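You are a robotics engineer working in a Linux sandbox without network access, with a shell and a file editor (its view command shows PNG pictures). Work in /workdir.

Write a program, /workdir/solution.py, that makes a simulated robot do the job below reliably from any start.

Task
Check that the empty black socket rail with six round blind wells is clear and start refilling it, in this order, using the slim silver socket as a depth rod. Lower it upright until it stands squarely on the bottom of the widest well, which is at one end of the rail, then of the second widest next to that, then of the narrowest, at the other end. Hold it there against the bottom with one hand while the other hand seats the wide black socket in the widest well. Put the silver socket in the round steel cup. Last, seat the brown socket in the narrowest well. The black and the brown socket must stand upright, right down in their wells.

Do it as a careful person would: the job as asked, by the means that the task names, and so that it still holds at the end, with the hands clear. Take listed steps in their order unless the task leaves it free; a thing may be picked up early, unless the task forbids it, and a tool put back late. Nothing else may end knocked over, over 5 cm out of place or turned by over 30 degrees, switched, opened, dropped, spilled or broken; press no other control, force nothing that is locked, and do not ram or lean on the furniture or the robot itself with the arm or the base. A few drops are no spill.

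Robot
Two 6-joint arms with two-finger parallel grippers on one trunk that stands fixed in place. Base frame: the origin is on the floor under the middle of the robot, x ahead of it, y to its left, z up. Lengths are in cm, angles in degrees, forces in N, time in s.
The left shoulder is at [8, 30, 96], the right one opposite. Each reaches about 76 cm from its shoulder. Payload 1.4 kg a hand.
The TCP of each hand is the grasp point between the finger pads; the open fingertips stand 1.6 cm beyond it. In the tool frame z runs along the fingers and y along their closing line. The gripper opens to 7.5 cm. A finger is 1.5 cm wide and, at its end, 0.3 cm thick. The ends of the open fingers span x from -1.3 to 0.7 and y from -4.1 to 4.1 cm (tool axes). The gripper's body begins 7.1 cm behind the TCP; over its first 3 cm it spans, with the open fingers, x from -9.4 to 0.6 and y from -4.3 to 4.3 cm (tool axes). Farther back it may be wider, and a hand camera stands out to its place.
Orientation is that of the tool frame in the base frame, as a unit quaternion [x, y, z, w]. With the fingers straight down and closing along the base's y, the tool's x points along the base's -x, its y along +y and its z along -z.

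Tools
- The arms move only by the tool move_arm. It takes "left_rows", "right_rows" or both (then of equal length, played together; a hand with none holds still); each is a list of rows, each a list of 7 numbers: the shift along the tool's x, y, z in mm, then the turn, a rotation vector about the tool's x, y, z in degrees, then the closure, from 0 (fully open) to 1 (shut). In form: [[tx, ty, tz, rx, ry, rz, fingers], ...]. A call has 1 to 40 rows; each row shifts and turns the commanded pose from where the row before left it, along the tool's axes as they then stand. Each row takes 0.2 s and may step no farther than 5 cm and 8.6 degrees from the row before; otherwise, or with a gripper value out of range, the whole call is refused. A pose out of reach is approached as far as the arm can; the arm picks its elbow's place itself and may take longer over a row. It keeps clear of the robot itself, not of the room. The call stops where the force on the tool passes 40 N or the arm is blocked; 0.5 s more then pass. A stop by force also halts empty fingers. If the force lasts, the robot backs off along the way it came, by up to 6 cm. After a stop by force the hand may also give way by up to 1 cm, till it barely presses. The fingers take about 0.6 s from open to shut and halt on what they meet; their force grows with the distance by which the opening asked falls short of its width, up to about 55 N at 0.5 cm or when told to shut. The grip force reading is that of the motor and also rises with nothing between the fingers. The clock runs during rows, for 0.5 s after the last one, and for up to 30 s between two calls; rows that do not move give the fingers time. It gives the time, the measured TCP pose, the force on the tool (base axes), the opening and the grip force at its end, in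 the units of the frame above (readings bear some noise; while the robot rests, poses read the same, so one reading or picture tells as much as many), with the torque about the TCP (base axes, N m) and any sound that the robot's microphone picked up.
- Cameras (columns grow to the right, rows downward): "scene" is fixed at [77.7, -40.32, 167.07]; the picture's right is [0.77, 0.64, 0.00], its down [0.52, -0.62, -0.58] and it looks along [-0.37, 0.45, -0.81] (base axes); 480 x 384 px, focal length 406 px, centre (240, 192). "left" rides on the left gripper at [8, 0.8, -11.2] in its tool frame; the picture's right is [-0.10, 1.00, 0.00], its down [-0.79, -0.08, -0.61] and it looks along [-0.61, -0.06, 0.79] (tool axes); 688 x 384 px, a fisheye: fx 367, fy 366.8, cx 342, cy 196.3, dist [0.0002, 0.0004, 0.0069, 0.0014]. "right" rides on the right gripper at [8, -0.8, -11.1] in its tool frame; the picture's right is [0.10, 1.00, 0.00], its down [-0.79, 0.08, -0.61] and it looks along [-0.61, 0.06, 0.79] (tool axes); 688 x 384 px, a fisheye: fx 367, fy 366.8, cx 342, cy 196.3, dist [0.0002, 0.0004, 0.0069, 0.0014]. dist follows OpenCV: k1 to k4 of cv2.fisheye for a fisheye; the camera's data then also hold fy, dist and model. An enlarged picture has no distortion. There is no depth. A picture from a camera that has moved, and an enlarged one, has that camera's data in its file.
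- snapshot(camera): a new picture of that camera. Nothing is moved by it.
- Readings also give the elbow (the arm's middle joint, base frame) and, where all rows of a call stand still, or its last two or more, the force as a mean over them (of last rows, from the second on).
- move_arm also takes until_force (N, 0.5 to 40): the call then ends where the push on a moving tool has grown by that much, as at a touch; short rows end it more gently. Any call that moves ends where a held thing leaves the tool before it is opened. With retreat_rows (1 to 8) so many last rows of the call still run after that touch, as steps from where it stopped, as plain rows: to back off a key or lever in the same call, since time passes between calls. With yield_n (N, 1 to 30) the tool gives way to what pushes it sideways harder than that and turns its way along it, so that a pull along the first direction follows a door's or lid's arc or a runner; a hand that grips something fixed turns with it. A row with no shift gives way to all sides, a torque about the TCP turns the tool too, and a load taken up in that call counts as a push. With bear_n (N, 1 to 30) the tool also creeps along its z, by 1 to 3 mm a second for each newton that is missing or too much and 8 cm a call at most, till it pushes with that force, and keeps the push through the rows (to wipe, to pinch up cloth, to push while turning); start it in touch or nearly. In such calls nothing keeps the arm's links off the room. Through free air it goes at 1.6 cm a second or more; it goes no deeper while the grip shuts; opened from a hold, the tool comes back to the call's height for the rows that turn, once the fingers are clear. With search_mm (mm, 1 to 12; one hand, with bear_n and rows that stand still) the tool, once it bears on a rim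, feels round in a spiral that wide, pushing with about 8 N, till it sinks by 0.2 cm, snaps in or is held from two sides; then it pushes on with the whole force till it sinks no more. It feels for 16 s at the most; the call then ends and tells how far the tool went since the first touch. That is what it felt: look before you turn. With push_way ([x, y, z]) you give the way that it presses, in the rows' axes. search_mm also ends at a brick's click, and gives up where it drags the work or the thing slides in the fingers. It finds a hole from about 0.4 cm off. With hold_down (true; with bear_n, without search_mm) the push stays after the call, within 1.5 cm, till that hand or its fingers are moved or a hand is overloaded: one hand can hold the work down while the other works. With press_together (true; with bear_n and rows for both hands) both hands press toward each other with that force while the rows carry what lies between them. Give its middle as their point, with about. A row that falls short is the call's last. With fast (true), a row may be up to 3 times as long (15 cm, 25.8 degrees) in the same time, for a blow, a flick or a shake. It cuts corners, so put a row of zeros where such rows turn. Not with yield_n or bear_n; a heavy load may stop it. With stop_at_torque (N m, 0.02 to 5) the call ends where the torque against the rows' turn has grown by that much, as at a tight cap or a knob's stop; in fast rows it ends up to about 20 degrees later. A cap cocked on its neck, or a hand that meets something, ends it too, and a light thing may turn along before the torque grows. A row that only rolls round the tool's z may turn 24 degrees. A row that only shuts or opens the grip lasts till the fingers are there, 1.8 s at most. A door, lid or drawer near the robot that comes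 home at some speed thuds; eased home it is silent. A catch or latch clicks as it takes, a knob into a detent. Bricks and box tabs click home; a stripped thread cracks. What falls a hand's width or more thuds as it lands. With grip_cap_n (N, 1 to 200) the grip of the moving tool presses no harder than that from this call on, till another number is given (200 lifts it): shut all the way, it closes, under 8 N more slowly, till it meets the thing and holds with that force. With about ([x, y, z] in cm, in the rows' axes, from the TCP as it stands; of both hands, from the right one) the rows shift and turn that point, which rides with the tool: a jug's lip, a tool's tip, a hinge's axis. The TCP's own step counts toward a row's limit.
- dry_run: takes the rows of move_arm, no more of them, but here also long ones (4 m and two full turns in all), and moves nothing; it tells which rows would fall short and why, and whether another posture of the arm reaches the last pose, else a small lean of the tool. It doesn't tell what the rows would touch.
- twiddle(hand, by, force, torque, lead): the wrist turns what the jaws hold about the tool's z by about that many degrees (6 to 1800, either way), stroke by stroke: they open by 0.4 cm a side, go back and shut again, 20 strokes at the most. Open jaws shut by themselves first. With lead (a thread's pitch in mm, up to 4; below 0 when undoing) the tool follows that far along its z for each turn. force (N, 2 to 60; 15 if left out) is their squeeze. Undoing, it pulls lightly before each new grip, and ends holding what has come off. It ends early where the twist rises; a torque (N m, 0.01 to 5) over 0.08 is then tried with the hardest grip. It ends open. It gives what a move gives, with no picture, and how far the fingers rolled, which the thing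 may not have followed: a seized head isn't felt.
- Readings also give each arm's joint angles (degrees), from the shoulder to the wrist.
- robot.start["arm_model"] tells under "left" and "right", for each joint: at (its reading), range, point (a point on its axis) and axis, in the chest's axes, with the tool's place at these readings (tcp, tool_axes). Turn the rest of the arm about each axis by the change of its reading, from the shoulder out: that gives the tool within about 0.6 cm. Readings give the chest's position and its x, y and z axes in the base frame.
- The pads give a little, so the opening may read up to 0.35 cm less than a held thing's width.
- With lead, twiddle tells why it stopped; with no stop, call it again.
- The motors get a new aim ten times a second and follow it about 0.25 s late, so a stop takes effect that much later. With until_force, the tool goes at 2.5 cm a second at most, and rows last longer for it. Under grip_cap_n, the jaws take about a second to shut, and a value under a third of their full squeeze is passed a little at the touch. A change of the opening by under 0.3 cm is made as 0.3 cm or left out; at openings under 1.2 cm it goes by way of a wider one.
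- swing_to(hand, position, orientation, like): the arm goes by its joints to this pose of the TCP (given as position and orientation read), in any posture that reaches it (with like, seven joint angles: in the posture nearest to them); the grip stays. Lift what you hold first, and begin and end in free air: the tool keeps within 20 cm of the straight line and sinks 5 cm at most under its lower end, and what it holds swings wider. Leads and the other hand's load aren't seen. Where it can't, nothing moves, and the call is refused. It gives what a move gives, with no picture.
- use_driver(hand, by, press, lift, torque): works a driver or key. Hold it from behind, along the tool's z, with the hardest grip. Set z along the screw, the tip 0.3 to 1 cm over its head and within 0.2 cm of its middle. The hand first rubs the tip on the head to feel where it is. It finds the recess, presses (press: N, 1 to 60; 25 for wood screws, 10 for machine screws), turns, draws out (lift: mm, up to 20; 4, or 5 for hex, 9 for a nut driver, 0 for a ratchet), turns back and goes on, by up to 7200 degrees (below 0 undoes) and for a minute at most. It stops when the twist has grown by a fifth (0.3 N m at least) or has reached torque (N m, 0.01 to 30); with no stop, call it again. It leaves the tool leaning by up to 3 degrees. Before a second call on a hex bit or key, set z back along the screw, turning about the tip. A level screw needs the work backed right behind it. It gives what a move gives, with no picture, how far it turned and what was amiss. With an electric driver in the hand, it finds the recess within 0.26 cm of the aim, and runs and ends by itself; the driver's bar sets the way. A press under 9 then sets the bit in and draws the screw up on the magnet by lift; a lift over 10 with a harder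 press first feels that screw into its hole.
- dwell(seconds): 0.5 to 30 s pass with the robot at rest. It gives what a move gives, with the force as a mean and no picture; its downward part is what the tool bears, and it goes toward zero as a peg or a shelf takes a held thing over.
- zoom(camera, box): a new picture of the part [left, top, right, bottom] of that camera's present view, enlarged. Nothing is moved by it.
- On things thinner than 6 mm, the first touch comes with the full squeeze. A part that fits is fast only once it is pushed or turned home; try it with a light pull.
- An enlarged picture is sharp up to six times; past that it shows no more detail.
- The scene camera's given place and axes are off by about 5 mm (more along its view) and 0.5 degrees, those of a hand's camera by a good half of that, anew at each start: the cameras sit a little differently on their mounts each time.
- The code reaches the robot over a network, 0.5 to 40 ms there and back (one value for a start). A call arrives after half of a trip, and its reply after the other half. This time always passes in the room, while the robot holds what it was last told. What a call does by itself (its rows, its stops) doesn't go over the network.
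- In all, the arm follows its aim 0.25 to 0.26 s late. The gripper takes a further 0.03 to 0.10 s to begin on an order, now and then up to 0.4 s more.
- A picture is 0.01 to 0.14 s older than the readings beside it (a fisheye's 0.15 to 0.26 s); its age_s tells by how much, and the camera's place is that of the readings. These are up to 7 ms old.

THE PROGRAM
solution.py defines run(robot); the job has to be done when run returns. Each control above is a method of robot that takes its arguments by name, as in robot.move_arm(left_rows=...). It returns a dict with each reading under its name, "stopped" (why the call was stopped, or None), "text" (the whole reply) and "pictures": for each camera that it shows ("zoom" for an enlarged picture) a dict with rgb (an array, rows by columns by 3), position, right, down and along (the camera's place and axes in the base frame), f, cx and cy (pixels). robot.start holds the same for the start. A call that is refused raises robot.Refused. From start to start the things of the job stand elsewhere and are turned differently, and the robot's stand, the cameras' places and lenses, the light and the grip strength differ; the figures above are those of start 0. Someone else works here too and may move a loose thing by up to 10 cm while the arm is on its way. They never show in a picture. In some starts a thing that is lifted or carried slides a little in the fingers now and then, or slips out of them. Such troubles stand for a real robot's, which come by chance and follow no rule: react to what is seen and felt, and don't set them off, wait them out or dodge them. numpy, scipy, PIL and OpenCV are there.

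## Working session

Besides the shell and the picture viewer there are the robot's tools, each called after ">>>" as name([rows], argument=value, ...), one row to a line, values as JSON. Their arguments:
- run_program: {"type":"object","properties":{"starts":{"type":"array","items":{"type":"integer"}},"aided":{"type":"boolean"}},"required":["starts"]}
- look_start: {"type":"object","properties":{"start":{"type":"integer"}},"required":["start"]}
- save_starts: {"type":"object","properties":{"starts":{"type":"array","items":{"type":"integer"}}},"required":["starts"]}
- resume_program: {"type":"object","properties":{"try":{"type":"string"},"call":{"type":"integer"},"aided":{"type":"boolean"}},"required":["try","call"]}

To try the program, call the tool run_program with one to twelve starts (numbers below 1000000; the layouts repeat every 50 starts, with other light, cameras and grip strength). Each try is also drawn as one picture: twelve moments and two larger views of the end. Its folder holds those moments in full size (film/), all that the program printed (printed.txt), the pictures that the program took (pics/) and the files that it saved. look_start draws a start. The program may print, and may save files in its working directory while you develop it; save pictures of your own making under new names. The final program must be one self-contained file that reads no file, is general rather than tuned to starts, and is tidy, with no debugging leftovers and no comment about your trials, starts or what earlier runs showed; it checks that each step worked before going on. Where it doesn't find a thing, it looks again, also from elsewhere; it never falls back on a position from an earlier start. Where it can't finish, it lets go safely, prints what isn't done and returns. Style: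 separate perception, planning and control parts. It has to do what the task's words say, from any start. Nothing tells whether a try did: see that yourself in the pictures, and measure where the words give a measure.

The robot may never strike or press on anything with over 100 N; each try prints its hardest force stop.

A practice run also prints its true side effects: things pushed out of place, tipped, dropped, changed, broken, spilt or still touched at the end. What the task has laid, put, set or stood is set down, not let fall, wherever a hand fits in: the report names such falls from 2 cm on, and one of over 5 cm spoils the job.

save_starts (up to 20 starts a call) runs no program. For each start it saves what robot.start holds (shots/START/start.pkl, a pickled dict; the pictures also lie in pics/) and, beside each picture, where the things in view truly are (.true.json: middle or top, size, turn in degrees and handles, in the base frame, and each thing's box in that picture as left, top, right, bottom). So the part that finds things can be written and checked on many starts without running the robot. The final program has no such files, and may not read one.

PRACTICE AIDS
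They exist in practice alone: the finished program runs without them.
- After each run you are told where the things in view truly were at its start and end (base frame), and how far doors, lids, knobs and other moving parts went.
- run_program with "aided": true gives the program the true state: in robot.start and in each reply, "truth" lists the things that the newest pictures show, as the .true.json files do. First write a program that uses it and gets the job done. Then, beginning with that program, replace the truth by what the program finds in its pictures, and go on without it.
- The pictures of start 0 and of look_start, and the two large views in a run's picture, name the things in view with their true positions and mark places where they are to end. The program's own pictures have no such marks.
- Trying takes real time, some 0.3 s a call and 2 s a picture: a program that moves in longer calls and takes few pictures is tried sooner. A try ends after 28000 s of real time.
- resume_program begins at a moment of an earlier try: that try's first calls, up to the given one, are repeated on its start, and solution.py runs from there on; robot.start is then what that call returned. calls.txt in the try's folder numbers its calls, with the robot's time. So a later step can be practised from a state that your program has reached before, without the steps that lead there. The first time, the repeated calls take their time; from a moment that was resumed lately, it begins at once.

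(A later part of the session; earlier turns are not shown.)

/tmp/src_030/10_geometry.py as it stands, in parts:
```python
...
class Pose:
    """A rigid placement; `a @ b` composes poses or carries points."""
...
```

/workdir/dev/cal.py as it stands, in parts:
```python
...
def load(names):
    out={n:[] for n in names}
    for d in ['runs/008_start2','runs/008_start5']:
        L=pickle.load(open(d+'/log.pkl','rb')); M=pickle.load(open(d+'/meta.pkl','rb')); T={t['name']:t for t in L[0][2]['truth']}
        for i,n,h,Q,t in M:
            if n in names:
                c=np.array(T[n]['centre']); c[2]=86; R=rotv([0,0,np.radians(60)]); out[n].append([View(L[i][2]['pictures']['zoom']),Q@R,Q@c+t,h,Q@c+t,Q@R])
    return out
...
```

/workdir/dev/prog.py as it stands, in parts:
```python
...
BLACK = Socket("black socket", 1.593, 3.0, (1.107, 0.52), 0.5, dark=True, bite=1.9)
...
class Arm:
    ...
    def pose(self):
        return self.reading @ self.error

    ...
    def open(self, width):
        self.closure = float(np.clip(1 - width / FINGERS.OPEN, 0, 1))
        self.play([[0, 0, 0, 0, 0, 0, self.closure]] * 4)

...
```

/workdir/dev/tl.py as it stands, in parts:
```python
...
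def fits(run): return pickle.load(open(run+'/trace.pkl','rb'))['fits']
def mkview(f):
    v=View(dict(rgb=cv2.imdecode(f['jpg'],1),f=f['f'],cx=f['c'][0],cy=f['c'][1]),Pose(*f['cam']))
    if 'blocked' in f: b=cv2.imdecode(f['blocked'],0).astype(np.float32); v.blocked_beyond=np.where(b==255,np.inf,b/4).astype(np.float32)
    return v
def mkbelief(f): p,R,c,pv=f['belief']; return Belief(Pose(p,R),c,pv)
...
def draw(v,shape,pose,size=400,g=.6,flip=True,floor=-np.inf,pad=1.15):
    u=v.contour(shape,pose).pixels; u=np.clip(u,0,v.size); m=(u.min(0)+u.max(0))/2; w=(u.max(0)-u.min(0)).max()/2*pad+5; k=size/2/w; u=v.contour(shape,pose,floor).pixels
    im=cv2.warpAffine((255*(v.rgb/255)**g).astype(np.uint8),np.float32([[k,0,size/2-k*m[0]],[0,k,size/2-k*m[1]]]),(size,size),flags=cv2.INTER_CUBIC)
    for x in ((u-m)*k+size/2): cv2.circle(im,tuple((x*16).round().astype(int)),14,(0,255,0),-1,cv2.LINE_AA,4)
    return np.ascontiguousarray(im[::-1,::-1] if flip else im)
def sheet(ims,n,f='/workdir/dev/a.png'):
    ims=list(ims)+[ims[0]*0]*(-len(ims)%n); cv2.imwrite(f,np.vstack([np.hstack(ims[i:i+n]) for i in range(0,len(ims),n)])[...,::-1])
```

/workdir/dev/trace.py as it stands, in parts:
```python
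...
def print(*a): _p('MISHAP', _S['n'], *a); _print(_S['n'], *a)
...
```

```bash
cd /workdir; cat > dev/jm.py <<'E'
import pickle, sys, numpy as np
from scipy.spatial.transform import Rotation as Ro
np.set_printoptions(suppress=True, precision=1, linewidth=200)
d=pickle.load(open(sys.argv[1]+'/trace.pkl','rb')); a,b=int(sys.argv[2]),int(sys.argv[3]); side=sys.argv[4]
for n,name,kw,o in d['moves']:
    if a<=n<=b and side+'_position' in o:
        R=Ro.from_quat(o[side+'_orientation']).as_matrix(); z=R[:,2]
        rows=np.array(kw.get(side+'_rows',[[0]*7]))
        print(n,name[:4],len(rows),'cmd',rows[:,:6].sum(0),'p',np.array(o[side+'_position']),'hd %.0f tilt %.0f y %.0f'%(np.degrees(np.arctan2(z[1],z[0])),np.degrees(np.arccos(-z[2])),np.degrees(np.arctan2(R[1,1],R[0,1]))),'J',np.array(o[side+'_joint angles']),'F',np.array(o[side+'_ft_force']), o.get('stopped') or '')
E
python3 dev/jm.py runs/030_start178 264 412 left | cut -c1-210; python3 - <<'E'
import pickle
s=pickle.load(open('/workdir/shots/0/start.pkl','rb')); print(s['arm_model']['left'])
E
```

```text
265 move 4 cmd [-16.1   0.  -31.1   0.    0.    0. ] p [52.3  7.5 89.8] hd -9 tilt 26 y 80 J [27.1 43.2  0.  64.9 47.  97.8 15.6] F [-0.6  0.5 -2.1] 
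266 move 3 cmd [ -9.4  -1.  -12.1   0.5  -1.7  -0.2] p [52.7  7.3 91.4] hd -10 tilt 28 y 80 J [27.2 42.   0.  63.5 47.6 97.8 15.6] F [ 3.2 -0.8  0. ] 
267 move 4 cmd [  2.8   0.9 -31.4   0.    0.2  -0. ] p [51.4  7.7 94.3] hd -11 tilt 28 y 80 J [27.4 37.5  0.  64.6 50.5 97.8 15.8] F [ 4.5 -0.2  0.7] 
268 move 18 cmd [ 169.3  211.9 -167.8   -5.6    6.4  -11.1] p [ 30.4  30.4 102.5] hd 3 tilt 23 y 93 J [ -0.9 -16.6   0.  108.8  65.2  90.6   1.7] F [ 2.1 -1.8  1.1] 
281 move 27 cmd [ -17.3 -289.6  142.4   14.2   58.   -79.8] p [50.   4.9 95.9] hd -102 tilt 45 y 170 J [12.7 52.1  0.  52.1 75.4 45.1 93.1] F [-5.   1.  -0.3] 
283 move 4 cmd [0. 0. 0. 0. 0. 0.] p [50.   4.8 95.9] hd -102 tilt 45 y 169 J [12.7 52.2  0.  52.1 75.4 45.1 93.2] F [-4.7  1.3 -0.2] 
284 move 5 cmd [-40.4 -27.    4.2  -0.7  -3.7   0.1] p [52.5  6.5 90.9] hd -107 tilt 43 y 169 J [10.7 70.4  0.  27.1 88.6 47.7 89.2] F [-3.2  0.2 -2.3] 
285 move 3 cmd [  8.6  -3.1 -16.3   2.7  -1.1   2.2] p [53.6  6.8 94.6] hd -99 tilt 41 y 169 J [10.4 65.8  0.  27.  86.2 48.8 89. ] F [ 7.8 -1.4 -0.5] 
286 move 3 cmd [-12.3   6.9  14.1  -2.9   0.1  -2.6] p [52.9  6.9 92.6] hd -104 tilt 41 y 169 J [10.4 66.9  0.  29.4 86.9 48.9 89.1] F [ 0.2 -1.2  0.5] 
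288 move 4 cmd [-18.6 -11.4   3.9   0.6  -0.1  -0. ] p [53.5  7.8 89.2] hd -106 tilt 41 y 170 J [ 9.3 75.   0.  21.1 90.2 49.1 88.5] F [ 8.2 -2.3 -1.7] 
289 move 3 cmd [ 11.1  -5.  -14.8   2.2  -0.1   2.3] p [54.6  7.8 92.7] hd -99 tilt 41 y 169 J [ 9.1 70.6  0.  21.5 88.  49.2 88.1] F [ 2.8 -0.5  1. ] 
290 move 3 cmd [-10.    4.3  13.3  -2.6   0.3  -1.9] p [54.5  7.9 92.5] hd -100 tilt 41 y 170 J [ 9.1 70.6  0.  21.9 88.  49.2 88.1] F [ 3.9 -1.7  0.7] 
291 move 3 cmd [-9.   2.4 12.1 -2.4  0.2 -1.7] p [54.1  7.9 90.7] hd -103 tilt 41 y 169 J [ 9.1 73.   0.  21.6 88.7 49.1 88. ] F [ 6.6 -1.9  0. ] 
293 move 3 cmd [-11.7  -5.9  12.2  -0.4   0.7   0.3] p [54.1  7.9 90.7] hd -103 tilt 41 y 169 J [ 9.1 73.   0.  21.6 88.7 49.1 88. ] F [ 4.8 -0.3 -0.6] 
294 move 3 cmd [-11.8  -6.   11.7  -0.4   0.8   0.3] p [54.6  7.8 90.1] hd -101 tilt 42 y 169 J [ 8.9 72.7  0.  24.2 85.2 47.8 87.8] F [-9.8 -0.1  0.5] 
295 move 3 cmd [-6.1 -0.2  5.  -1.4 -0.5 -0.7] p [54.5  7.8 90.1] hd -101 tilt 42 y 169 J [ 8.9 72.1  0.  25.6 84.7 47.8 87.7] F [-11.7   0.5  -0.1] 
296 move 3 cmd [-5.9 -1.6  5.  -1.3 -0.6 -0.6] p [54.5  7.9 89.8] hd -101 tilt 42 y 170 J [ 8.9 71.5  0.  26.9 83.8 48.1 87.7] F [-11.5   0.6   0.8] 
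297 move 3 cmd [-4.5 -0.6  4.3 -1.6 -0.1 -0.6] p [54.  8. 88.] hd -105 tilt 42 y 169 J [ 8.9 76.2  0.  22.1 87.6 48.2 87.7] F [ 8.5 -2.1 -2.5] 
299 move 3 cmd [-4.5 -7.6  9.5  2.4 -0.3  0.5] p [56.4  7.5 91.6] hd -91 tilt 42 y 171 J [ 9.  66.3  0.  33.4 73.3 48.3 89.5] F [-8.8  1.1  7.5] 
300 move 5 cmd [-30.1  14.9  37.   -7.2   0.1  -6.3] p [54.5  8.  88.7] hd -104 tilt 43 y 172 J [ 8.5 75.4  0.  22.7 87.  46.7 90.8] F [ 5.9  0.6 15.4] 
301 move 3 cmd [-8.3 -5.1 15.2  1.7 -1.7  3.1] p [55.6  7.9 90.8] hd -97 tilt 43 y 173 J [ 8.5 69.4  0.  29.6 79.9 47.2 91.4] F [-4.3  4.2 23.1] 
302 dwel 1 cmd [0 0 0 0 0 0] p [54.   8.1 88.3] hd -105 tilt 43 y 173 J [ 8.6 71.4  0.  31.2 83.  47.3 91.6] F [-13.1   4.5  17.8] 
303 move 4 cmd [ 22.1   4.9 -26.7   0.    0.    0. ] p [54.   8.  88.2] hd -105 tilt 41 y 172 J [ 9.  72.6  0.  28.3 84.7 49.  91.3] F [ 8.1  2.2 11. ] 
304 move 4 cmd [ 22.6   4.9 -28.7   0.3   1.7  -0.5] p [53.4  7.7 88.1] hd -108 tilt 42 y 171 J [ 9.4 74.9  0.  24.1 88.5 48.8 89.9] F [ 8.5 -1.1 -0.1] 
305 move 4 cmd [ 21.4  -0.1 -31.6   1.9   1.5  -1.1] p [53.4  7.8 90.5] hd -105 tilt 42 y 172 J [ 9.2 69.6  0.  29.4 86.6 48.3 91. ] F [-8.8  0.3 -2. ] 
306 move 3 cmd [  6.4  -3.3 -12.7   0.4   1.   -1. ] p [53.4  7.9 91.1] hd -105 tilt 42 y 172 J [ 9.  68.8  0.  29.8 86.7 47.7 91.5] F [-2.8 -0.8 -2.7] 
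307 move 3 cmd [ 1.7 -3.4 -6.1  0.1  0.1 -0.2] p [53.6  7.9 91.6] hd -104 tilt 43 y 172 J [ 8.9 68.7  0.  28.9 87.1 47.5 91.5] F [ 6.4 -0.2 -0.8] 
308 move 3 cmd [13.   1.1 -7.9 -0.5  0.3 -1. ] p [53.4  7.9 92.2] hd -104 tilt 43 y 173 J [ 8.9 67.1  0.  30.7 87.  47.4 92.5] F [-13.8   1.   -0.9] 
309 move 3 cmd [ 6.8 -1.4 -2.3 -0.1  0.   0. ] p [53.6  7.6 92.5] hd -104 tilt 43 y 173 J [ 9.2 69.   0.  26.3 89.2 47.4 93. ] F [7.4 0.4 0.9] 
310 move 3 cmd [ 3.6  0.3 -2.  -0.2  0.   0.1] p [53.6  7.6 92.5] hd -104 tilt 43 y 173 J [ 9.2 69.   0.  26.3 89.2 47.4 93.1] F [ 8.8 -0.2  0. ] 
311 move 3 cmd [ 3.7  0.3 -2.1 -0.1  0.   0.1] p [53.4  7.6 92.6] hd -104 tilt 43 y 173 J [ 9.3 68.1  0.  28.1 88.5 47.3 93.3] F [-8.1  1.7 -1.3] 
312 move 3 cmd [ 3.  -0.9 -2.7 -0.1 -0.   0.2] p [53.5  7.6 92.7] hd -104 tilt 43 y 173 J [ 9.3 68.3  0.  27.4 88.8 47.3 93.5] F [ 3.8  0.4 -1. ] 
325 move 3 cmd [ 5.5  1.  -5.6  0.   0.   0. ] p [53.4  7.5 92.8] hd -104 tilt 43 y 173 J [ 9.4 68.1  0.  27.3 88.8 47.2 93.5] F [ 2.9  0.6 -1.4] 
326 move 3 cmd [ 3.8  0.7 -5.4 -0.  -0.  -0.1] p [53.2  7.5 93.4] hd -104 tilt 43 y 173 J [ 9.3 65.9  0.  30.5 87.7 47.1 93.9] F [-3.7  1.3 -2.3] 
327 move 34 cmd [ 91.2  45.1 -61.8 -18.7 -50.2 113. ] p [52.3  7.5 94.1] hd -104 tilt 41 y 169 J [ 9.9 62.9  0.  33.6 86.6 49.  88.8] F [-7.1  1.  -2.7] 
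328 move 32 cmd [ 83.7  37.8 -61.1 -15.7 -45.  108.8] p [51.8  7.5 94.5] hd -104 tilt 40 y 166 J [10.3 62.   0.  33.6 87.  50.6 84.9] F [-2.3  0.8 -0.3] 
329 move 31 cmd [ 80.6  33.2 -58.6 -15.8 -42.6 104.6] p [51.   7.5 94.5] hd -104 tilt 37 y 162 J [10.9 60.8  0.  35.  87.  52.6 80.8] F [-4.3  0.8 -2.3] 
330 dwel 1 cmd [0 0 0 0 0 0] p [51.   7.5 94.5] hd -104 tilt 37 y 162 J [10.9 60.8  0.  34.9 87.  52.6 80.8] F [-4.4  0.5 -3.2] 
343 move 30 cmd [ 73.1  32.6 -64.4 -15.2 -40.5 100.8] p [50.5  7.6 94.4] hd -105 tilt 35 y 157 J [11.5 60.9  0.  33.6 88.1 54.7 76.4] F [ 3.  -0.4 -1.8] 
344 move 29 cmd [ 70.4  27.4 -65.5 -14.6 -38.4  96. ] p [49.6  7.7 94.9] hd -105 tilt 32 y 150 J [12.5 58.9  0.  34.5 88.1 58.1 69.8] F [ 4.2 -0.1  0. ] 
345 move 26 cmd [ 64.   20.  -62.4 -13.6 -34.7  88.1] p [48.2  7.9 96. ] hd -103 tilt 26 y 138 J [14.5 55.   0.  36.1 87.9 63.7 59.7] F [-6.1  2.  -2.7] 
346 dwel 1 cmd [0 0 0 0 0 0] p [48.2  7.9 96. ] hd -102 tilt 26 y 138 J [14.5 55.   0.  36.1 87.9 63.7 59.7] F [-1.8  0.9 -2.4] 
359 move 23 cmd [ 51.1  15.2 -55.2 -12.1 -28.5  75.7] p [ 42.4   9.6 100.6] hd -29 tilt 22 y 62 J [29.2 22.3  0.  72.1 64.  90.2  1.7] F [ 2.9 -1.1  0.2] 
360 move 4 cmd [0. 0. 0. 0. 0. 0.] p [ 42.4   9.6 100.6] hd -29 tilt 22 y 62 J [29.2 22.3  0.  72.1 64.  90.2  1.6] F [ 3.1 -1.   0.2] 
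362 move 10 cmd [ 1.1 50.  -3.7 11.2 -0.3 27.9] p [ 45.2  13.5 101.5] hd -56 tilt 23 y 32 J [ 21.1  25.8   0.   64.7  70.5  77.2 -34.6] F [-5.7  0.3 -3.3] 
363 move 4 cmd [0. 0. 0. 0. 0. 0.] p [ 45.2  13.5 101.6] hd -56 tilt 23 y 32 J [ 21.1  25.8   0.   64.6  70.5  77.2 -34.6] F [-4.   1.5 -3.7] 
365 move 12 cmd [ 87.1 -23.8 -27.4 -13.2   0.2 -35.4] p [ 37.   17.9 100.4] hd -23 tilt 22 y 69 J [20.9  2.5  0.  96.8 58.6 89.1  0.6] F [ 3.4 -0.2  1. ] 
366 move 4 cmd [0. 0. 0. 0. 0. 0.] p [ 37.   17.9 100.4] hd -23 tilt 22 y 69 J [20.9  2.5  0.  96.8 58.6 89.1  0.6] F [3.4 0.7 1.8] 
368 move 9 cmd [-117.6   35.5   41.2   -3.1   -0.    -5.6] p [ 49.5  17.4 101.3] hd -15 tilt 22 y 76 J [16.1 31.8  0.  56.5 69.3 90.4  1.7] F [-6.   1.  -3.6] 
369 move 4 cmd [0. 0. 0. 0. 0. 0.] p [ 49.5  17.4 101.3] hd -15 tilt 22 y 76 J [16.1 31.8  0.  56.5 69.3 90.4  1.7] F [-4.7  1.5 -2.8] 
371 move 9 cmd [  13.2 -138.7    0.6    6.6    0.6   16.7] p [ 43.5   5.2 100.9] hd -33 tilt 22 y 58 J [33.5 30.9  0.  58.7 68.3 90.3  1.6] F [-4.2  4.1 -2.3] 
372 move 4 cmd [0. 0. 0. 0. 0. 0.] p [ 43.5   5.1 100.9] hd -33 tilt 22 y 58 J [33.5 30.9  0.  58.7 68.3 90.3  1.6] F [-4.2  3.9 -2.1] 
374 move 17 cmd [179.4 188.6 -96.  -12.5  -3.1 -30. ] p [ 29.6  29.2 102.4] hd -0 tilt 25 y 91 J [  2.  -20.2   0.  111.8  63.6  90.7   2.4] F [ 1.8 -1.8  1.5] 
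387 move 28 cmd [ -19.7 -277.9  132.    12.9   54.8  -84.7] p [49.8  5.2 97.7] hd -97 tilt 42 y 172 J [13.  45.8  0.  58.  70.8 48.  96.9] F [-1.7  0.6  0.5] 
389 move 4 cmd [0. 0. 0. 0. 0. 0.] p [49.8  5.1 97.7] hd -97 tilt 42 y 172 J [13.  45.8  0.  58.  70.8 48.  97. ] F [-1.2  0.9  1.3] 
390 move 5 cmd [-50.2  -6.7  25.4  -0.5  -2.   -1.2] p [50.6  6.6 92.7] hd -98 tilt 41 y 173 J [11.3 49.8  0.  61.5 66.1 49.  95.3] F [-3.5  0.6  0.5] 
391 move 3 cmd [-4.   0.4 -1.   0.1 -0.2  0.1] p [50.7  6.9 92.5] hd -98 tilt 41 y 173 J [10.9 49.9  0.  61.6 66.  49.  94.7] F [-1.8 -1.2  1. ] 
393 move 4 cmd [-22.2  -5.9   7.4   0.4  -0.3  -0.3] p [51.3  8.1 90.6] hd -97 tilt 41 y 173 J [ 9.5 51.8  0.  62.4 64.2 49.5 93.4] F [-1.6 -0.1  1.4] 
395 move 4 cmd [-13.1  -3.2  17.   -0.    0.7   0.1] p [51.7  8.1 88.3] hd -97 tilt 41 y 173 J [ 9.4 54.1  0.  63.4 60.7 49.5 93.2] F [ 1.5 -1.1  1.6] 
396 move 3 cmd [ 1.5  0.8 -0.1 -0.   0.2 -0.1] p [51.6  8.1 88.2] hd -97 tilt 41 y 173 J [ 9.5 54.1  0.  63.7 60.5 49.5 93.2] F [0.  0.  1.5] 
397 move 3 cmd [ 1.8  0.2 -0.8  0.   0.2 -0.1] p [51.6  8.  88.2] hd -98 tilt 41 y 173 J [ 9.5 54.   0.  63.7 60.5 49.4 93.2] F [ 1.7 -0.2  0.8] 
399 move 3 cmd [-1.3 -1.7  3.7 -0.   0.2 -0. ] p [51.6  7.9 88.2] hd -98 tilt 41 y 173 J [ 9.6 54.2  0.  63.5 60.6 49.2 93.2] F [-6.2 -0.4  2.4] 
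400 move 3 cmd [-1.9 -1.3  3.4  0.   0.1 -0. ] p [51.6  7.9 88.2] hd -98 tilt 41 y 173 J [ 9.6 54.4  0.  63.3 60.7 49.2 93.4] F [-6.5  0.4  3.3] 
401 move 3 cmd [-2.1 -1.   3.1  0.   0.1  0. ] p [51.7  7.9 88.2] hd -98 tilt 41 y 173 J [ 9.6 54.6  0.  62.8 61.1 49.2 93.8] F [-7.   1.8  4.4] 
402 move 3 cmd [-2.1 -0.4  3.1  0.1  0.1  0.1] p [51.8  7.8 88.2] hd -98 tilt 41 y 174 J [ 9.6 54.6  0.  63.  60.6 49.2 94.2] F [-2.7  1.4  5.7] 
403 move 3 cmd [-2.2  0.4  2.9  0.   0.1  0.2] p [51.8  7.8 88.2] hd -97 tilt 41 y 174 J [ 9.6 54.5  0.  63.2 60.4 49.  94.5] F [0.6 1.4 7.6] 
405 move 3 cmd [-1.   1.1  3.8 -0.1  0.1  0.4] p [51.9  7.8 88.3] hd -97 tilt 42 y 174 J [ 9.5 54.4  0.  63.5 60.1 48.4 94.5] F [2.4 2.3 9.8] 
406 move 3 cmd [-1.6  1.3  4.5 -0.1 -0.1  0.3] p [51.8  7.8 88.4] hd -97 tilt 42 y 174 J [ 9.4 54.2  0.  63.8 59.8 48.1 94.5] F [ 1.8  3.1 10.8] 
407 move 3 cmd [-1.7  1.2  4.8 -0.1 -0.2  0.3] p [51.9  7.8 88.4] hd -97 tilt 42 y 174 J [ 9.4 54.3  0.  63.7 59.8 48.2 94.5] F [ 0.1  4.3 11.7] 
408 move 3 cmd [-1.8  1.3  4.7 -0.1 -0.2  0.3] p [51.8  7.8 88.4] hd -97 tilt 42 y 174 J [ 9.4 54.   0.  64.2 59.4 48.2 94.7] F [ 3.1  4.7 13.4] 
409 move 3 cmd [-1.6  1.1  4.7 -0.6 -0.8  1.2] p [51.8  7.8 88.4] hd -97 tilt 42 y 174 J [ 9.5 54.   0.  64.2 59.3 48.2 94.6] F [ 0.2  5.4 15.7] 
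411 dwel 1 cmd [0 0 0 0 0 0] p [51.8  7.8 88.4] hd -97 tilt 42 y 174 J [ 9.5 54.   0.  64.2 59.3 48.2 94.6] F [ 0.5  5.2 14.5] 
412 move 4 cmd [ 22.8   0.4 -26.5   0.    0.    0. ] p [51.1  7.  88.3] hd -99 tilt 41 y 171 J [10.8 54.3  0.  63.4 60.9 49.2 92.6] F [-8.2  1.9  0.6] 
{'at': [-0.27, 7.74, 0.0, 118.28, 53.62, 89.86, -0.21], 'range': [[-148.0, 173.0], [-88.0, 118.0], [0.0, 0.0], [2.0, 175.0], [-88.0, 88.0], [2.0, 178.0], [-118.0, 118.0]], 'point': [[6.0, 30.0, -4.09], [8.0, 30.01, 0.0], [8.0, 30.01, 0.0], [11.56, 30.02, 26.16], [34.9, 30.13, 16.6], [38.9, 30.15, 9.23], [34.97, 30.13, 5.67]], 'axis': [[0.0, 0.0, -1.0], [-0.0047, 1.0, 0.0], [0.0, 0.0, 0.0], [-0.0047, 1.0, 0.0], [-0.0047, 1.0, 0.0], [1.0, 0.0047, 0.0063], [-0.0063, 0.0023, 1.0]], 'slides': [False, False, False, False, False, False, False], 'tcp': [30.65, 30.09, -7.45], 'tool_axes': [[-1.0, -0.001, -0.0063], [-0.001, 1.0, -0.0023], [0.0063, -0.0023, -1.0]]}
```

```bash
cd /workdir; python3 - <<'E'
import pickle, numpy as np
np.set_printoptions(suppress=True, precision=2, linewidth=200)
d=pickle.load(open('runs/030_start178/trace.pkl','rb'))
for n,name,kw,o in d['moves']:
    if (393<=n<=412 or 284<=n<=303): print(n,o['left_ft_force'],o['left_torque'],o['left_grip_width'])
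for f in d['fits']:
    if 240<=f['n']<=330 or 385<f['n']<412:
        t=f['truth'].get('impact socket'); print(f['n'],f['kind'],t and (t['centre'],t['yaw'],t['tilt']))
E
cat dev/tl.py; sed -n 1,200p src/20_shapes.py
```

```text
284 [-3.2, 0.2, -2.3] [-0.08, 0.02, 0.03] 5.54
285 [7.8, -1.4, -0.5] [-0.09, 0.09, 0.03] 5.54
286 [0.2, -1.2, 0.5] [-0.03, 0.0, 0.03] 5.54
288 [8.2, -2.3, -1.7] [-0.02, 0.13, 0.04] 5.54
289 [2.8, -0.5, 1.0] [0.0, 0.1, 0.03] 5.54
290 [3.9, -1.7, 0.7] [0.0, 0.08, 0.01] 5.54
291 [6.6, -1.9, 0.0] [0.03, 0.05, 0.04] 5.54
293 [4.8, -0.3, -0.6] [-0.01, 0.05, 0.01] 5.54
294 [-9.8, -0.1, 0.5] [-0.06, -0.05, 0.04] 5.54
295 [-11.7, 0.5, -0.1] [-0.08, -0.04, 0.02] 5.54
296 [-11.5, 0.6, 0.8] [-0.03, -0.06, -0.03] 5.54
297 [8.5, -2.1, -2.5] [-0.06, 0.09, 0.04] 5.54
299 [-8.8, 1.1, 7.5] [0.99, 0.02, -0.33] 5.52
300 [5.9, 0.6, 15.4] [1.96, 0.31, -0.58] 5.52
301 [-4.3, 4.2, 23.1] [2.89, 0.65, -0.58] 5.52
302 [-13.1, 4.5, 17.8] [1.95, -0.47, 0.89] 5.57
303 [8.1, 2.2, 11.0] [1.24, 0.17, 0.08] 5.54
393 [-1.6, -0.1, 1.4] [-0.03, 0.06, -0.02] 5.6
395 [1.5, -1.1, 1.6] [0.07, 0.07, -0.01] 5.6
396 [0.0, 0.0, 1.5] [0.22, 0.04, -0.03] 5.6
397 [1.7, -0.2, 0.8] [0.13, 0.0, -0.05] 5.6
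399 [-6.2, -0.4, 2.4] [0.23, -0.03, -0.01] 5.6
400 [-6.5, 0.4, 3.3] [0.35, 0.02, -0.02] 5.6
401 [-7.0, 1.8, 4.4] [0.51, -0.01, -0.02] 5.6
402 [-2.7, 1.4, 5.7] [0.73, 0.17, -0.02] 5.6
403 [0.6, 1.4, 7.6] [1.01, 0.21, -0.03] 5.6
405 [2.4, 2.3, 9.8] [1.19, 0.28, -0.06] 5.6
406 [1.8, 3.1, 10.8] [1.38, 0.27, -0.05] 5.6
407 [0.1, 4.3, 11.7] [1.46, 0.27, -0.03] 5.6
408 [3.1, 4.7, 13.4] [1.71, 0.41, -0.01] 5.6
409 [0.2, 5.4, 15.7] [1.76, 0.45, -0.03] 5.6
411 [0.5, 5.2, 14.5] [1.72, 0.48, 0.01] 5.6
412 [-8.2, 1.9, 0.6] [0.21, 0.03, 0.06] 5.6
242 sight ([56.2, 10.9, 87.5], -25.0, 90)
244 sight ([56.2, 10.9, 87.5], -25.0, 90)
248 grip ([56.1, 11.1, 89.2], -25.0, 90)
280 survey ([52.6, 6.5, 87.5], -12.0, 90)
282 sight ([52.6, 6.5, 87.5], -12.0, 90)
287 sight ([52.6, 6.5, 87.5], -12.0, 90)
292 sight ([52.2, 6.6, 87.6], -12.0, 90)
298 sight ([52.3, 6.5, 87.5], -11.0, 90)
324 survey ([50.8, 6.7, 87.5], -8.0, 90)
386 survey ([50.8, 6.7, 87.5], -8.0, 90)
388 sight ([50.8, 6.7, 87.5], -8.0, 90)
392 sight ([50.8, 6.7, 87.5], -8.0, 90)
394 sight ([50.8, 6.7, 87.5], -8.0, 90)
398 sight ([50.8, 6.7, 87.5], -8.0, 90)
404 sight ([50.8, 6.7, 87.5], -8.0, 90)
410 sight ([50.8, 6.7, 87.5], -8.0, 90)
import sys,pickle,time,glob; sys.path.insert(0,'/workdir/dev'); from prog import *
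np.set_printoptions(suppress=True,precision=3,linewidth=200)
N={'silver socket':'deep socket','black socket':'impact socket','brown socket':'wrench socket','socket rail':'socket rail','steel cup':'steel parts cup'}
SH={s.name:s for s in (SILVER,BLACK,BROWN,RAIL,CUP)}
def fits(run): return pickle.load(open(run+'/trace.pkl','rb'))['fits']
def mkview(f):
    v=View(dict(rgb=cv2.imdecode(f['jpg'],1),f=f['f'],cx=f['c'][0],cy=f['c'][1]),Pose(*f['cam']))
    if 'blocked' in f: b=cv2.imdecode(f['blocked'],0).astype(np.float32); v.blocked_beyond=np.where(b==255,np.inf,b/4).astype(np.float32)
    return v
def mkbelief(f): p,R,c,pv=f['belief']; return Belief(Pose(p,R),c,pv)
def truepose(f,name=None):
    t=f['truth'][N[name or f['shape']]]; return Pose([*t['centre'][:2],86],yaw(t['yaw']+180))
def draw(v,shape,pose,size=400,g=.6,flip=True,floor=-np.inf,pad=1.15):
    u=v.contour(shape,pose).pixels; u=np.clip(u,0,v.size); m=(u.min(0)+u.max(0))/2; w=(u.max(0)-u.min(0)).max()/2*pad+5; k=size/2/w; u=v.contour(shape,pose,floor).pixels
    im=cv2.warpAffine((255*(v.rgb/255)**g).astype(np.uint8),np.float32([[k,0,size/2-k*m[0]],[0,k,size/2-k*m[1]]]),(size,size),flags=cv2.INTER_CUBIC)
    for x in ((u-m)*k+size/2): cv2.circle(im,tuple((x*16).round().astype(int)),14,(0,255,0),-1,cv2.LINE_AA,4)
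    return np.ascontiguousarray(im[::-1,::-1] if flip else im)
def sheet(ims,n,f='/workdir/dev/a.png'):
    ims=list(ims)+[ims[0]*0]*(-len(ims)%n); cv2.imwrite(f,np.vstack([np.hstack(ims[i:i+n]) for i in range(0,len(ims),n)])[...,::-1])
# ======================================================================
# Perception: what the things look like
# ======================================================================
# A shape's frame lies in the middle of its foot, z up. edges(eye) samples the edges seen
# from `eye`, one row each: place, direction, outward side, sign and weight. Sign 1 means
# that the outward side is the brighter one, 0 that it may be either.

ON_ITS_SIDE = turn([0, np.pi / 2, 0])


class Shape:
    grain = 0.1          # finest detail that a search for it uses
    convincing = 0.42    # least score at which a fit of it is believed where it is expected
    unmistakable = 0.57  # and in a search of the whole work area
    ways = [Pose()]      # how it may stand on a spot
    fallen = []          # and how it may lie there
    repeats = ()         # shifts after which it looks much the same

    def resting(self, pose):
        """The pose near this one in which it rests on the bench."""
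        axis, height = (pose.axis * LEVEL, self.radius) if self.fallen and pose.lying else (UP, 0)
        return Pose(pose.p * LEVEL + (BENCH + height) * UP, turn_onto(pose.axis, axis) @ pose.R)


def straight(a, b, outward, count, sign, weight):
    a, b = np.asarray(a, float), np.asarray(b, float)
    share = (np.arange(count)[:, None] + 0.5) / count
    return np.hstack([a + share * (b - a),
                      np.tile(np.r_[unit(b - a), outward, sign, weight], (count, 1))])


def curved(centre, radius, bearing, half_angle, outward, count, sign, weight):
    """Samples of a level arc; `outward` None is away from its centre."""
    angle = bearing + half_angle * (2 * np.arange(count) + 1 - count) / count
    radial = np.c_[np.cos(angle), np.sin(angle), 0 * angle]
    outward = radial if outward is None else np.tile(outward, (count, 1))
    return np.hstack([centre + radius * radial, np.cross(UP, radial), outward,
                      np.tile([sign, weight], (count, 1))])


def flanks(eye, radius, low, high, count, sign, weight):
    """The two straight outlines of an upright cylinder."""
    bearing = np.arctan2(eye[1], eye[0])
    half = np.arccos(min(1.0, radius / np.hypot(*eye[:2])))
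    sides = [np.array([np.cos(a), np.sin(a), 0]) for a in (bearing - half, bearing + half)]
    return np.vstack([straight(radius * s + low * UP, radius * s + high * UP, s, count, sign, weight)
                      for s in sides])


class Socket(Shape):
    """A socket: a dark bore in each end, a band round its middle and a groove near its foot."""

    def __init__(self, name, radius, height, bores, groove, dark, bite, convincing=Shape.convincing):
        self.name, self.radius, self.height, self.convincing = name, radius, height, convincing
        self.bores, self.groove, self.sign = bores, groove, int(dark)
        self.bite = bite     # how far the fingers reach down from its top
        self.tops = self.corners = np.vstack([circle(radius, height), circle(radius, 0)])
        self.fallen = [Pose(R=yaw(angle)) @ Pose((-height / 2, 0, radius), ON_ITS_SIDE)
                       for angle in range(0, 360, 15)]
        self.end_for_end = Pose(height * UP, turn([np.pi, 0, 0]))

    def span(self, grip):
        """Its size between the fingers, when it has the pose `grip` in the tool frame."""
        return self.height if abs(grip.axis[1]) > 0.7 else 2 * self.radius

    def edges(self, eye):
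        near = np.arctan2(eye[1], eye[0])
        far = near + np.pi
        r, h = self.radius, self.height

        def arc(height, radius, bearing, outward, sign, weight):
            return curved(height * UP, radius, bearing, 1.25, outward, 16, sign, weight)

        rows = [flanks(eye, r, 0.1, h - 0.15, 28, self.sign, 1),
                arc(0.0, r - 0.015, near if eye[2] > 0 else far, -UP, self.sign, 1),
                arc(h - 0.02, r - 0.06, far if eye[2] > h else near, UP, self.sign, 1),
                arc(h - 0.09, r, near, UP, 0, 0.6),
                arc(h / 2 + 0.05, r, near, UP, 0, 0.5),
                arc(h / 2 - 0.09, r, near, UP, 0, 0.5),
                arc(self.groove + 0.04, r, near, UP, 1, 0.5),
                arc(self.groove - 0.04, r, near, -UP, 1, 0.5)]
        for bore, level, beyond in zip(self.bores, (h - 0.08, 0), (eye[2] - h, -eye[2])):
            if beyond > 0.2 * np.hypot(*eye[:2]):
                rows.append(curved(level * UP, bore, near, np.pi, None, 24, 1, 0.5 if self.sign else 1.5))
        return np.vstack(rows)


class Rail(Shape):
    """The rail; its x runs from the narrowest well to the widest."""

    name = "socket rail"
    grain = 0.25
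    ways = [Pose(R=yaw(angle)) for angle in range(0, 360, 6)]
    repeats = ((-3.3, 0, 0), (3.3, 0, 0))
    FLOOR, RIM = 0.4, 2.23
    WELLS = ((8.008, 1.709), (4.365, 1.584), (0.917, 1.522),
             (-2.401, 1.459), (-5.527, 1.334), (-8.465, 1.275))     # place along it, radius
    corners = grid((-10.05, 10.05), (-2.05, 2.05), (0, RIM))
    tops = grid(np.linspace(-10, 10, 21), (-2, 0, 2), (RIM,))

    def bottom(self, well):
        return np.array([self.WELLS[well][0], 0, self.FLOOR])

    def edges(self, eye):
        signs = np.array([(1, 1, 1), (-1, 1, 1), (-1, -1, 1), (1, -1, 1)])
        faces = np.array([(0, 1, 0), (-1, 0, 0), (0, -1, 0), (1, 0, 0)])
        top, foot = signs * (10.044, 2.032, 2.111), signs * (9.935, 1.977, -0.05)
        facing = np.sum(faces * (eye - top), 1) > 0
        rows = [curved(np.array([along, 0, self.RIM]), radius, 0, np.pi, None, 32, 1, 0.7)
                for along, radius in self.WELLS]
        for k, face in enumerate(faces):
            ends, long = [k, (k + 1) % 4], k % 2 == 0
            count = 60 if long else 12
            if facing[k]:
                rows.append(straight(*foot[ends], face - UP, count, 1, 0.6))
                rows.append(straight(*top[ends], face, count, 0, 0.5))
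            else:
                rows.append(straight(*top[ends], face + UP, count, 1, 1 if long else 0.2))
            if facing[k] != facing[k - 1]:
                rows.append(straight(top[k] - 1.6 * UP, top[k], face + faces[k - 1], 10, 1, 1.5))
        return np.vstack(rows)


class Cup(Shape):
    name = "steel cup"
    grain, convincing, unmistakable = 0.2, 0.38, 0.48
    FLOOR, RIM, RADIUS = 0.25, 5.0, 5.0
    tops = circle(4.92, RIM, 60)
    corners = np.vstack([circle(5, 0), circle(5, RIM)])

    def edges(self, eye):
        near = np.arctan2(eye[1], eye[0])
        return np.vstack([curved(4.91 * UP, 4.99, near + np.pi, 1.45, None, 50, 1, 1),
                          curved(4.96 * UP, 4.844, near, 1.5, None, 50, 1, 1),
                          curved(0.03 * UP, 4.79, near, 1.1, -UP, 40, 0, 0.5),
                          flanks(eye, 4.96, 0.4, 4.7, 16, 0, 0.7)])


class Fingers(Shape):
    """The gripper, in the tool frame; edges() are those of the fully open fingers."""

    OPEN = 7.5
    corners = grid((-3, 0.6), (-4.4, 4.4), (-1.5, 1.6))

    def edges(self, eye):
        rows = []
        for side in (-1, 1):
            inner, flip = np.array([0, side * self.OPEN / 2, 0]), np.array([1, side, 1])
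            for a, b, outward, count, weight in (
                    ((0.6, 0.3, 1.35), (0.6, 0.63, -0.5), (0, 1, 0), 20, 1),
                    ((-0.93, 0.03, 1.35), (-3.02, 0.03, -1.5), (0, -1, 0), 20, 1),
                    ((0.6, 0.08, 1.54), (0.6, 0.18, 1.54), (1, 0, 1), 3, 2)):
                rows.append(straight(inner + flip * a, inner + flip * b, flip * outward, count, 1, weight))
        return np.vstack(rows)

    @staticmethod
    def parts(width):
        """Corners of the convex parts that a hand's camera sees."""
        tip = [(0.6, 0, 1.6), (0.6, 0.27, 1.6), (-0.8, 0, 1.6),
               (0.6, 0, -0.8), (0.6, 0.7, -0.8), (-2.5, 0, -0.8)]
        root = tip[3:] + [(0.6, 0, -7), (0.6, 2.6, -4.5), (0.6, 2.6, -7), (-6.5, 0, -7)]
        fingers = [(np.array(part) + (0, width / 2, 0)) * (1, side, 1)
                   for part in (tip, root) for side in (-1, 1)]
        return fingers + [grid((-9.4, 0.6), (-4.5, 4.5), (-7.1, -10))]


SILVER = Socket("silver socket", 0.77, 5.0, (0.414, 0.33), 0.95, dark=False, bite=2.1)
BLACK = Socket("black socket", 1.593, 3.0, (1.107, 0.52), 0.5, dark=True, bite=1.9)
BROWN = Socket("brown socket", 1.15, 4.0, (0.726, 0.52), 0.76, dark=True, bite=1.9, convincing=0.35)
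RAIL, CUP, FINGERS = Rail(), Cup(), Fingers()
WIDEST, SECOND, NARROWEST = 0, 1, 5
```

```bash
cd /workdir; cat > /tmp/v.py <<'E'
import sys; sys.path.insert(0,'/workdir/dev'); from tl import *
F=[f for f in fits('runs/030_start178') if f['kind']=='sight' and (280<f['n']<300 or 385<f['n']<412)]
ims=[]
for f in F:
    v=mkview(f); ims.append(draw(v,BLACK,Pose(*f['pose']),300,pad=1.6,flip=False))
    b=mkbelief(f); P=Pose(*f['pose']); print(f['n'], P.p, P.axis, b.pose.p, b.pose.axis, np.sqrt(np.diag(b.cov)))
sheet(ims,5)
E
python3 /tmp/v.py; cat src/10_geometry.py | sed -n 1,200p
```

```text
282 [53.462  6.188 88.743] [0.215 0.974 0.07 ] [51.14   5.638 87.593] [0.209 0.978 0.   ] [2.222 2.222 2.007 0.072 0.079 0.07 ]
287 [52.55   5.487 88.036] [0.202 0.979 0.004] [51.14   5.638 87.593] [0.209 0.978 0.   ] [1.214 0.997 0.979 0.035 0.077 0.029]
292 [52.553  5.282 87.622] [ 0.214  0.977 -0.013] [51.14   5.638 87.593] [0.209 0.978 0.   ] [0.992 0.919 0.916 0.03  0.071 0.025]
298 [49.834  5.804 86.442] [0.178 0.984 0.002] [51.14   5.638 87.593] [0.209 0.978 0.   ] [0.869 0.842 0.841 0.026 0.069 0.021]
388 [49.767  5.76  86.932] [0.136 0.99  0.029] [49.457  5.758 87.593] [0.146 0.989 0.   ] [3.321 3.321 3.181 0.117 0.117 0.117]
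392 [50.089  5.844 87.785] [ 0.139  0.99  -0.009] [49.457  5.758 87.593] [0.146 0.989 0.   ] [1.413 0.881 0.863 0.029 0.11  0.022]
394 [49.649  5.619 87.638] [ 0.146  0.989 -0.008] [49.457  5.758 87.593] [0.146 0.989 0.   ] [0.895 0.822 0.821 0.022 0.064 0.019]
398 [49.615  5.596 87.625] [0.148 0.989 0.   ] [49.457  5.758 87.593] [0.146 0.989 0.   ] [0.843 0.822 0.821 0.021 0.054 0.02 ]
404 [49.371  5.597 87.618] [0.15  0.989 0.   ] [49.457  5.758 87.593] [0.146 0.989 0.   ] [0.816 0.814 0.814 0.021 0.047 0.019]
410 [49.379  5.685 87.523] [ 0.15   0.989 -0.001] [49.457  5.758 87.593] [0.146 0.989 0.   ] [0.816 0.813 0.813 0.021 0.048 0.019]
# ======================================================================
# Geometry
# ======================================================================

UP = np.array([0.0, 0.0, 1.0])
LEVEL = np.array([1.0, 1.0, 0.0])


def unit(v):
    return np.asarray(v, float) / (np.linalg.norm(v) + 1e-12)


def turn(v):
    """Rotation matrix of a rotation vector (radians)."""
    return cv2.Rodrigues(np.asarray(v, float))[0]


def yaw(degrees):
    return turn(np.radians(degrees) * UP)


def heading_of(v):
    return np.degrees(np.arctan2(v[1], v[0]))


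def turn_vector(R):
    return Rotation.from_matrix(R).as_rotvec()


def turn_onto(a, b):
    """The least rotation that takes direction a to direction b."""
    axis = np.cross(unit(a), unit(b))
    return turn(unit(axis) * np.arctan2(np.linalg.norm(axis), unit(a) @ unit(b)))


def degrees_between(a, b):
    return np.degrees(np.arccos(np.clip(unit(a) @ unit(b), -1, 1)))


class Pose:
    """A rigid placement; `a @ b` composes poses or carries points."""

    def __init__(self, p=(0, 0, 0), R=np.eye(3)):
        self.p, self.R = np.array(p, float), np.array(R, float)

    def __matmul__(self, other):
        if isinstance(other, Pose):
            return Pose(self.R @ other.p + self.p, self.R @ other.R)
        return np.asarray(other, float) @ self.R.T + self.p

    @property
    def axis(self):
        return self.R[:, 2]

    @property
    def lean(self):
        return degrees_between(self.axis, UP)

    @property
    def lying(self):
        return self.lean > 50

    def inverse(self):
        return Pose(-self.R.T @ self.p, self.R.T)

    def shifted(self, by):
        return Pose(self.p + by, self.R)

    def turned(self, R, about):
        return Pose(about + R @ (self.p - about), R @ self.R)

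    def towards(self, other, share):
        swing = turn_vector(other.R @ self.R.T)
        return Pose(self.p + share * (other.p - self.p), turn(share * swing) @ self.R)

    def gap(self, other):
        """Distance (cm) and angle (degrees) to another pose."""
        return (np.linalg.norm(other.p - self.p),
                np.degrees(np.linalg.norm(turn_vector(other.R @ self.R.T))))


def spread(shift, angle, axes=np.eye(3)):
    """Covariance of a pose from standard deviations (cm, degrees) along `axes`."""
    deviation = np.r_[np.broadcast_to(shift, 3), np.radians(np.broadcast_to(angle, 3))]
    frame = np.kron(np.eye(2), axes)
    return frame @ np.diag(deviation ** 2) @ frame.T


def circle(radius, height, count=16):
    angle = np.linspace(0, 2 * np.pi, count, endpoint=False)
    return np.c_[radius * np.cos(angle), radius * np.sin(angle), np.full(count, height)]


def grid(*axes):
    return np.array(list(product(*axes)), float)
```

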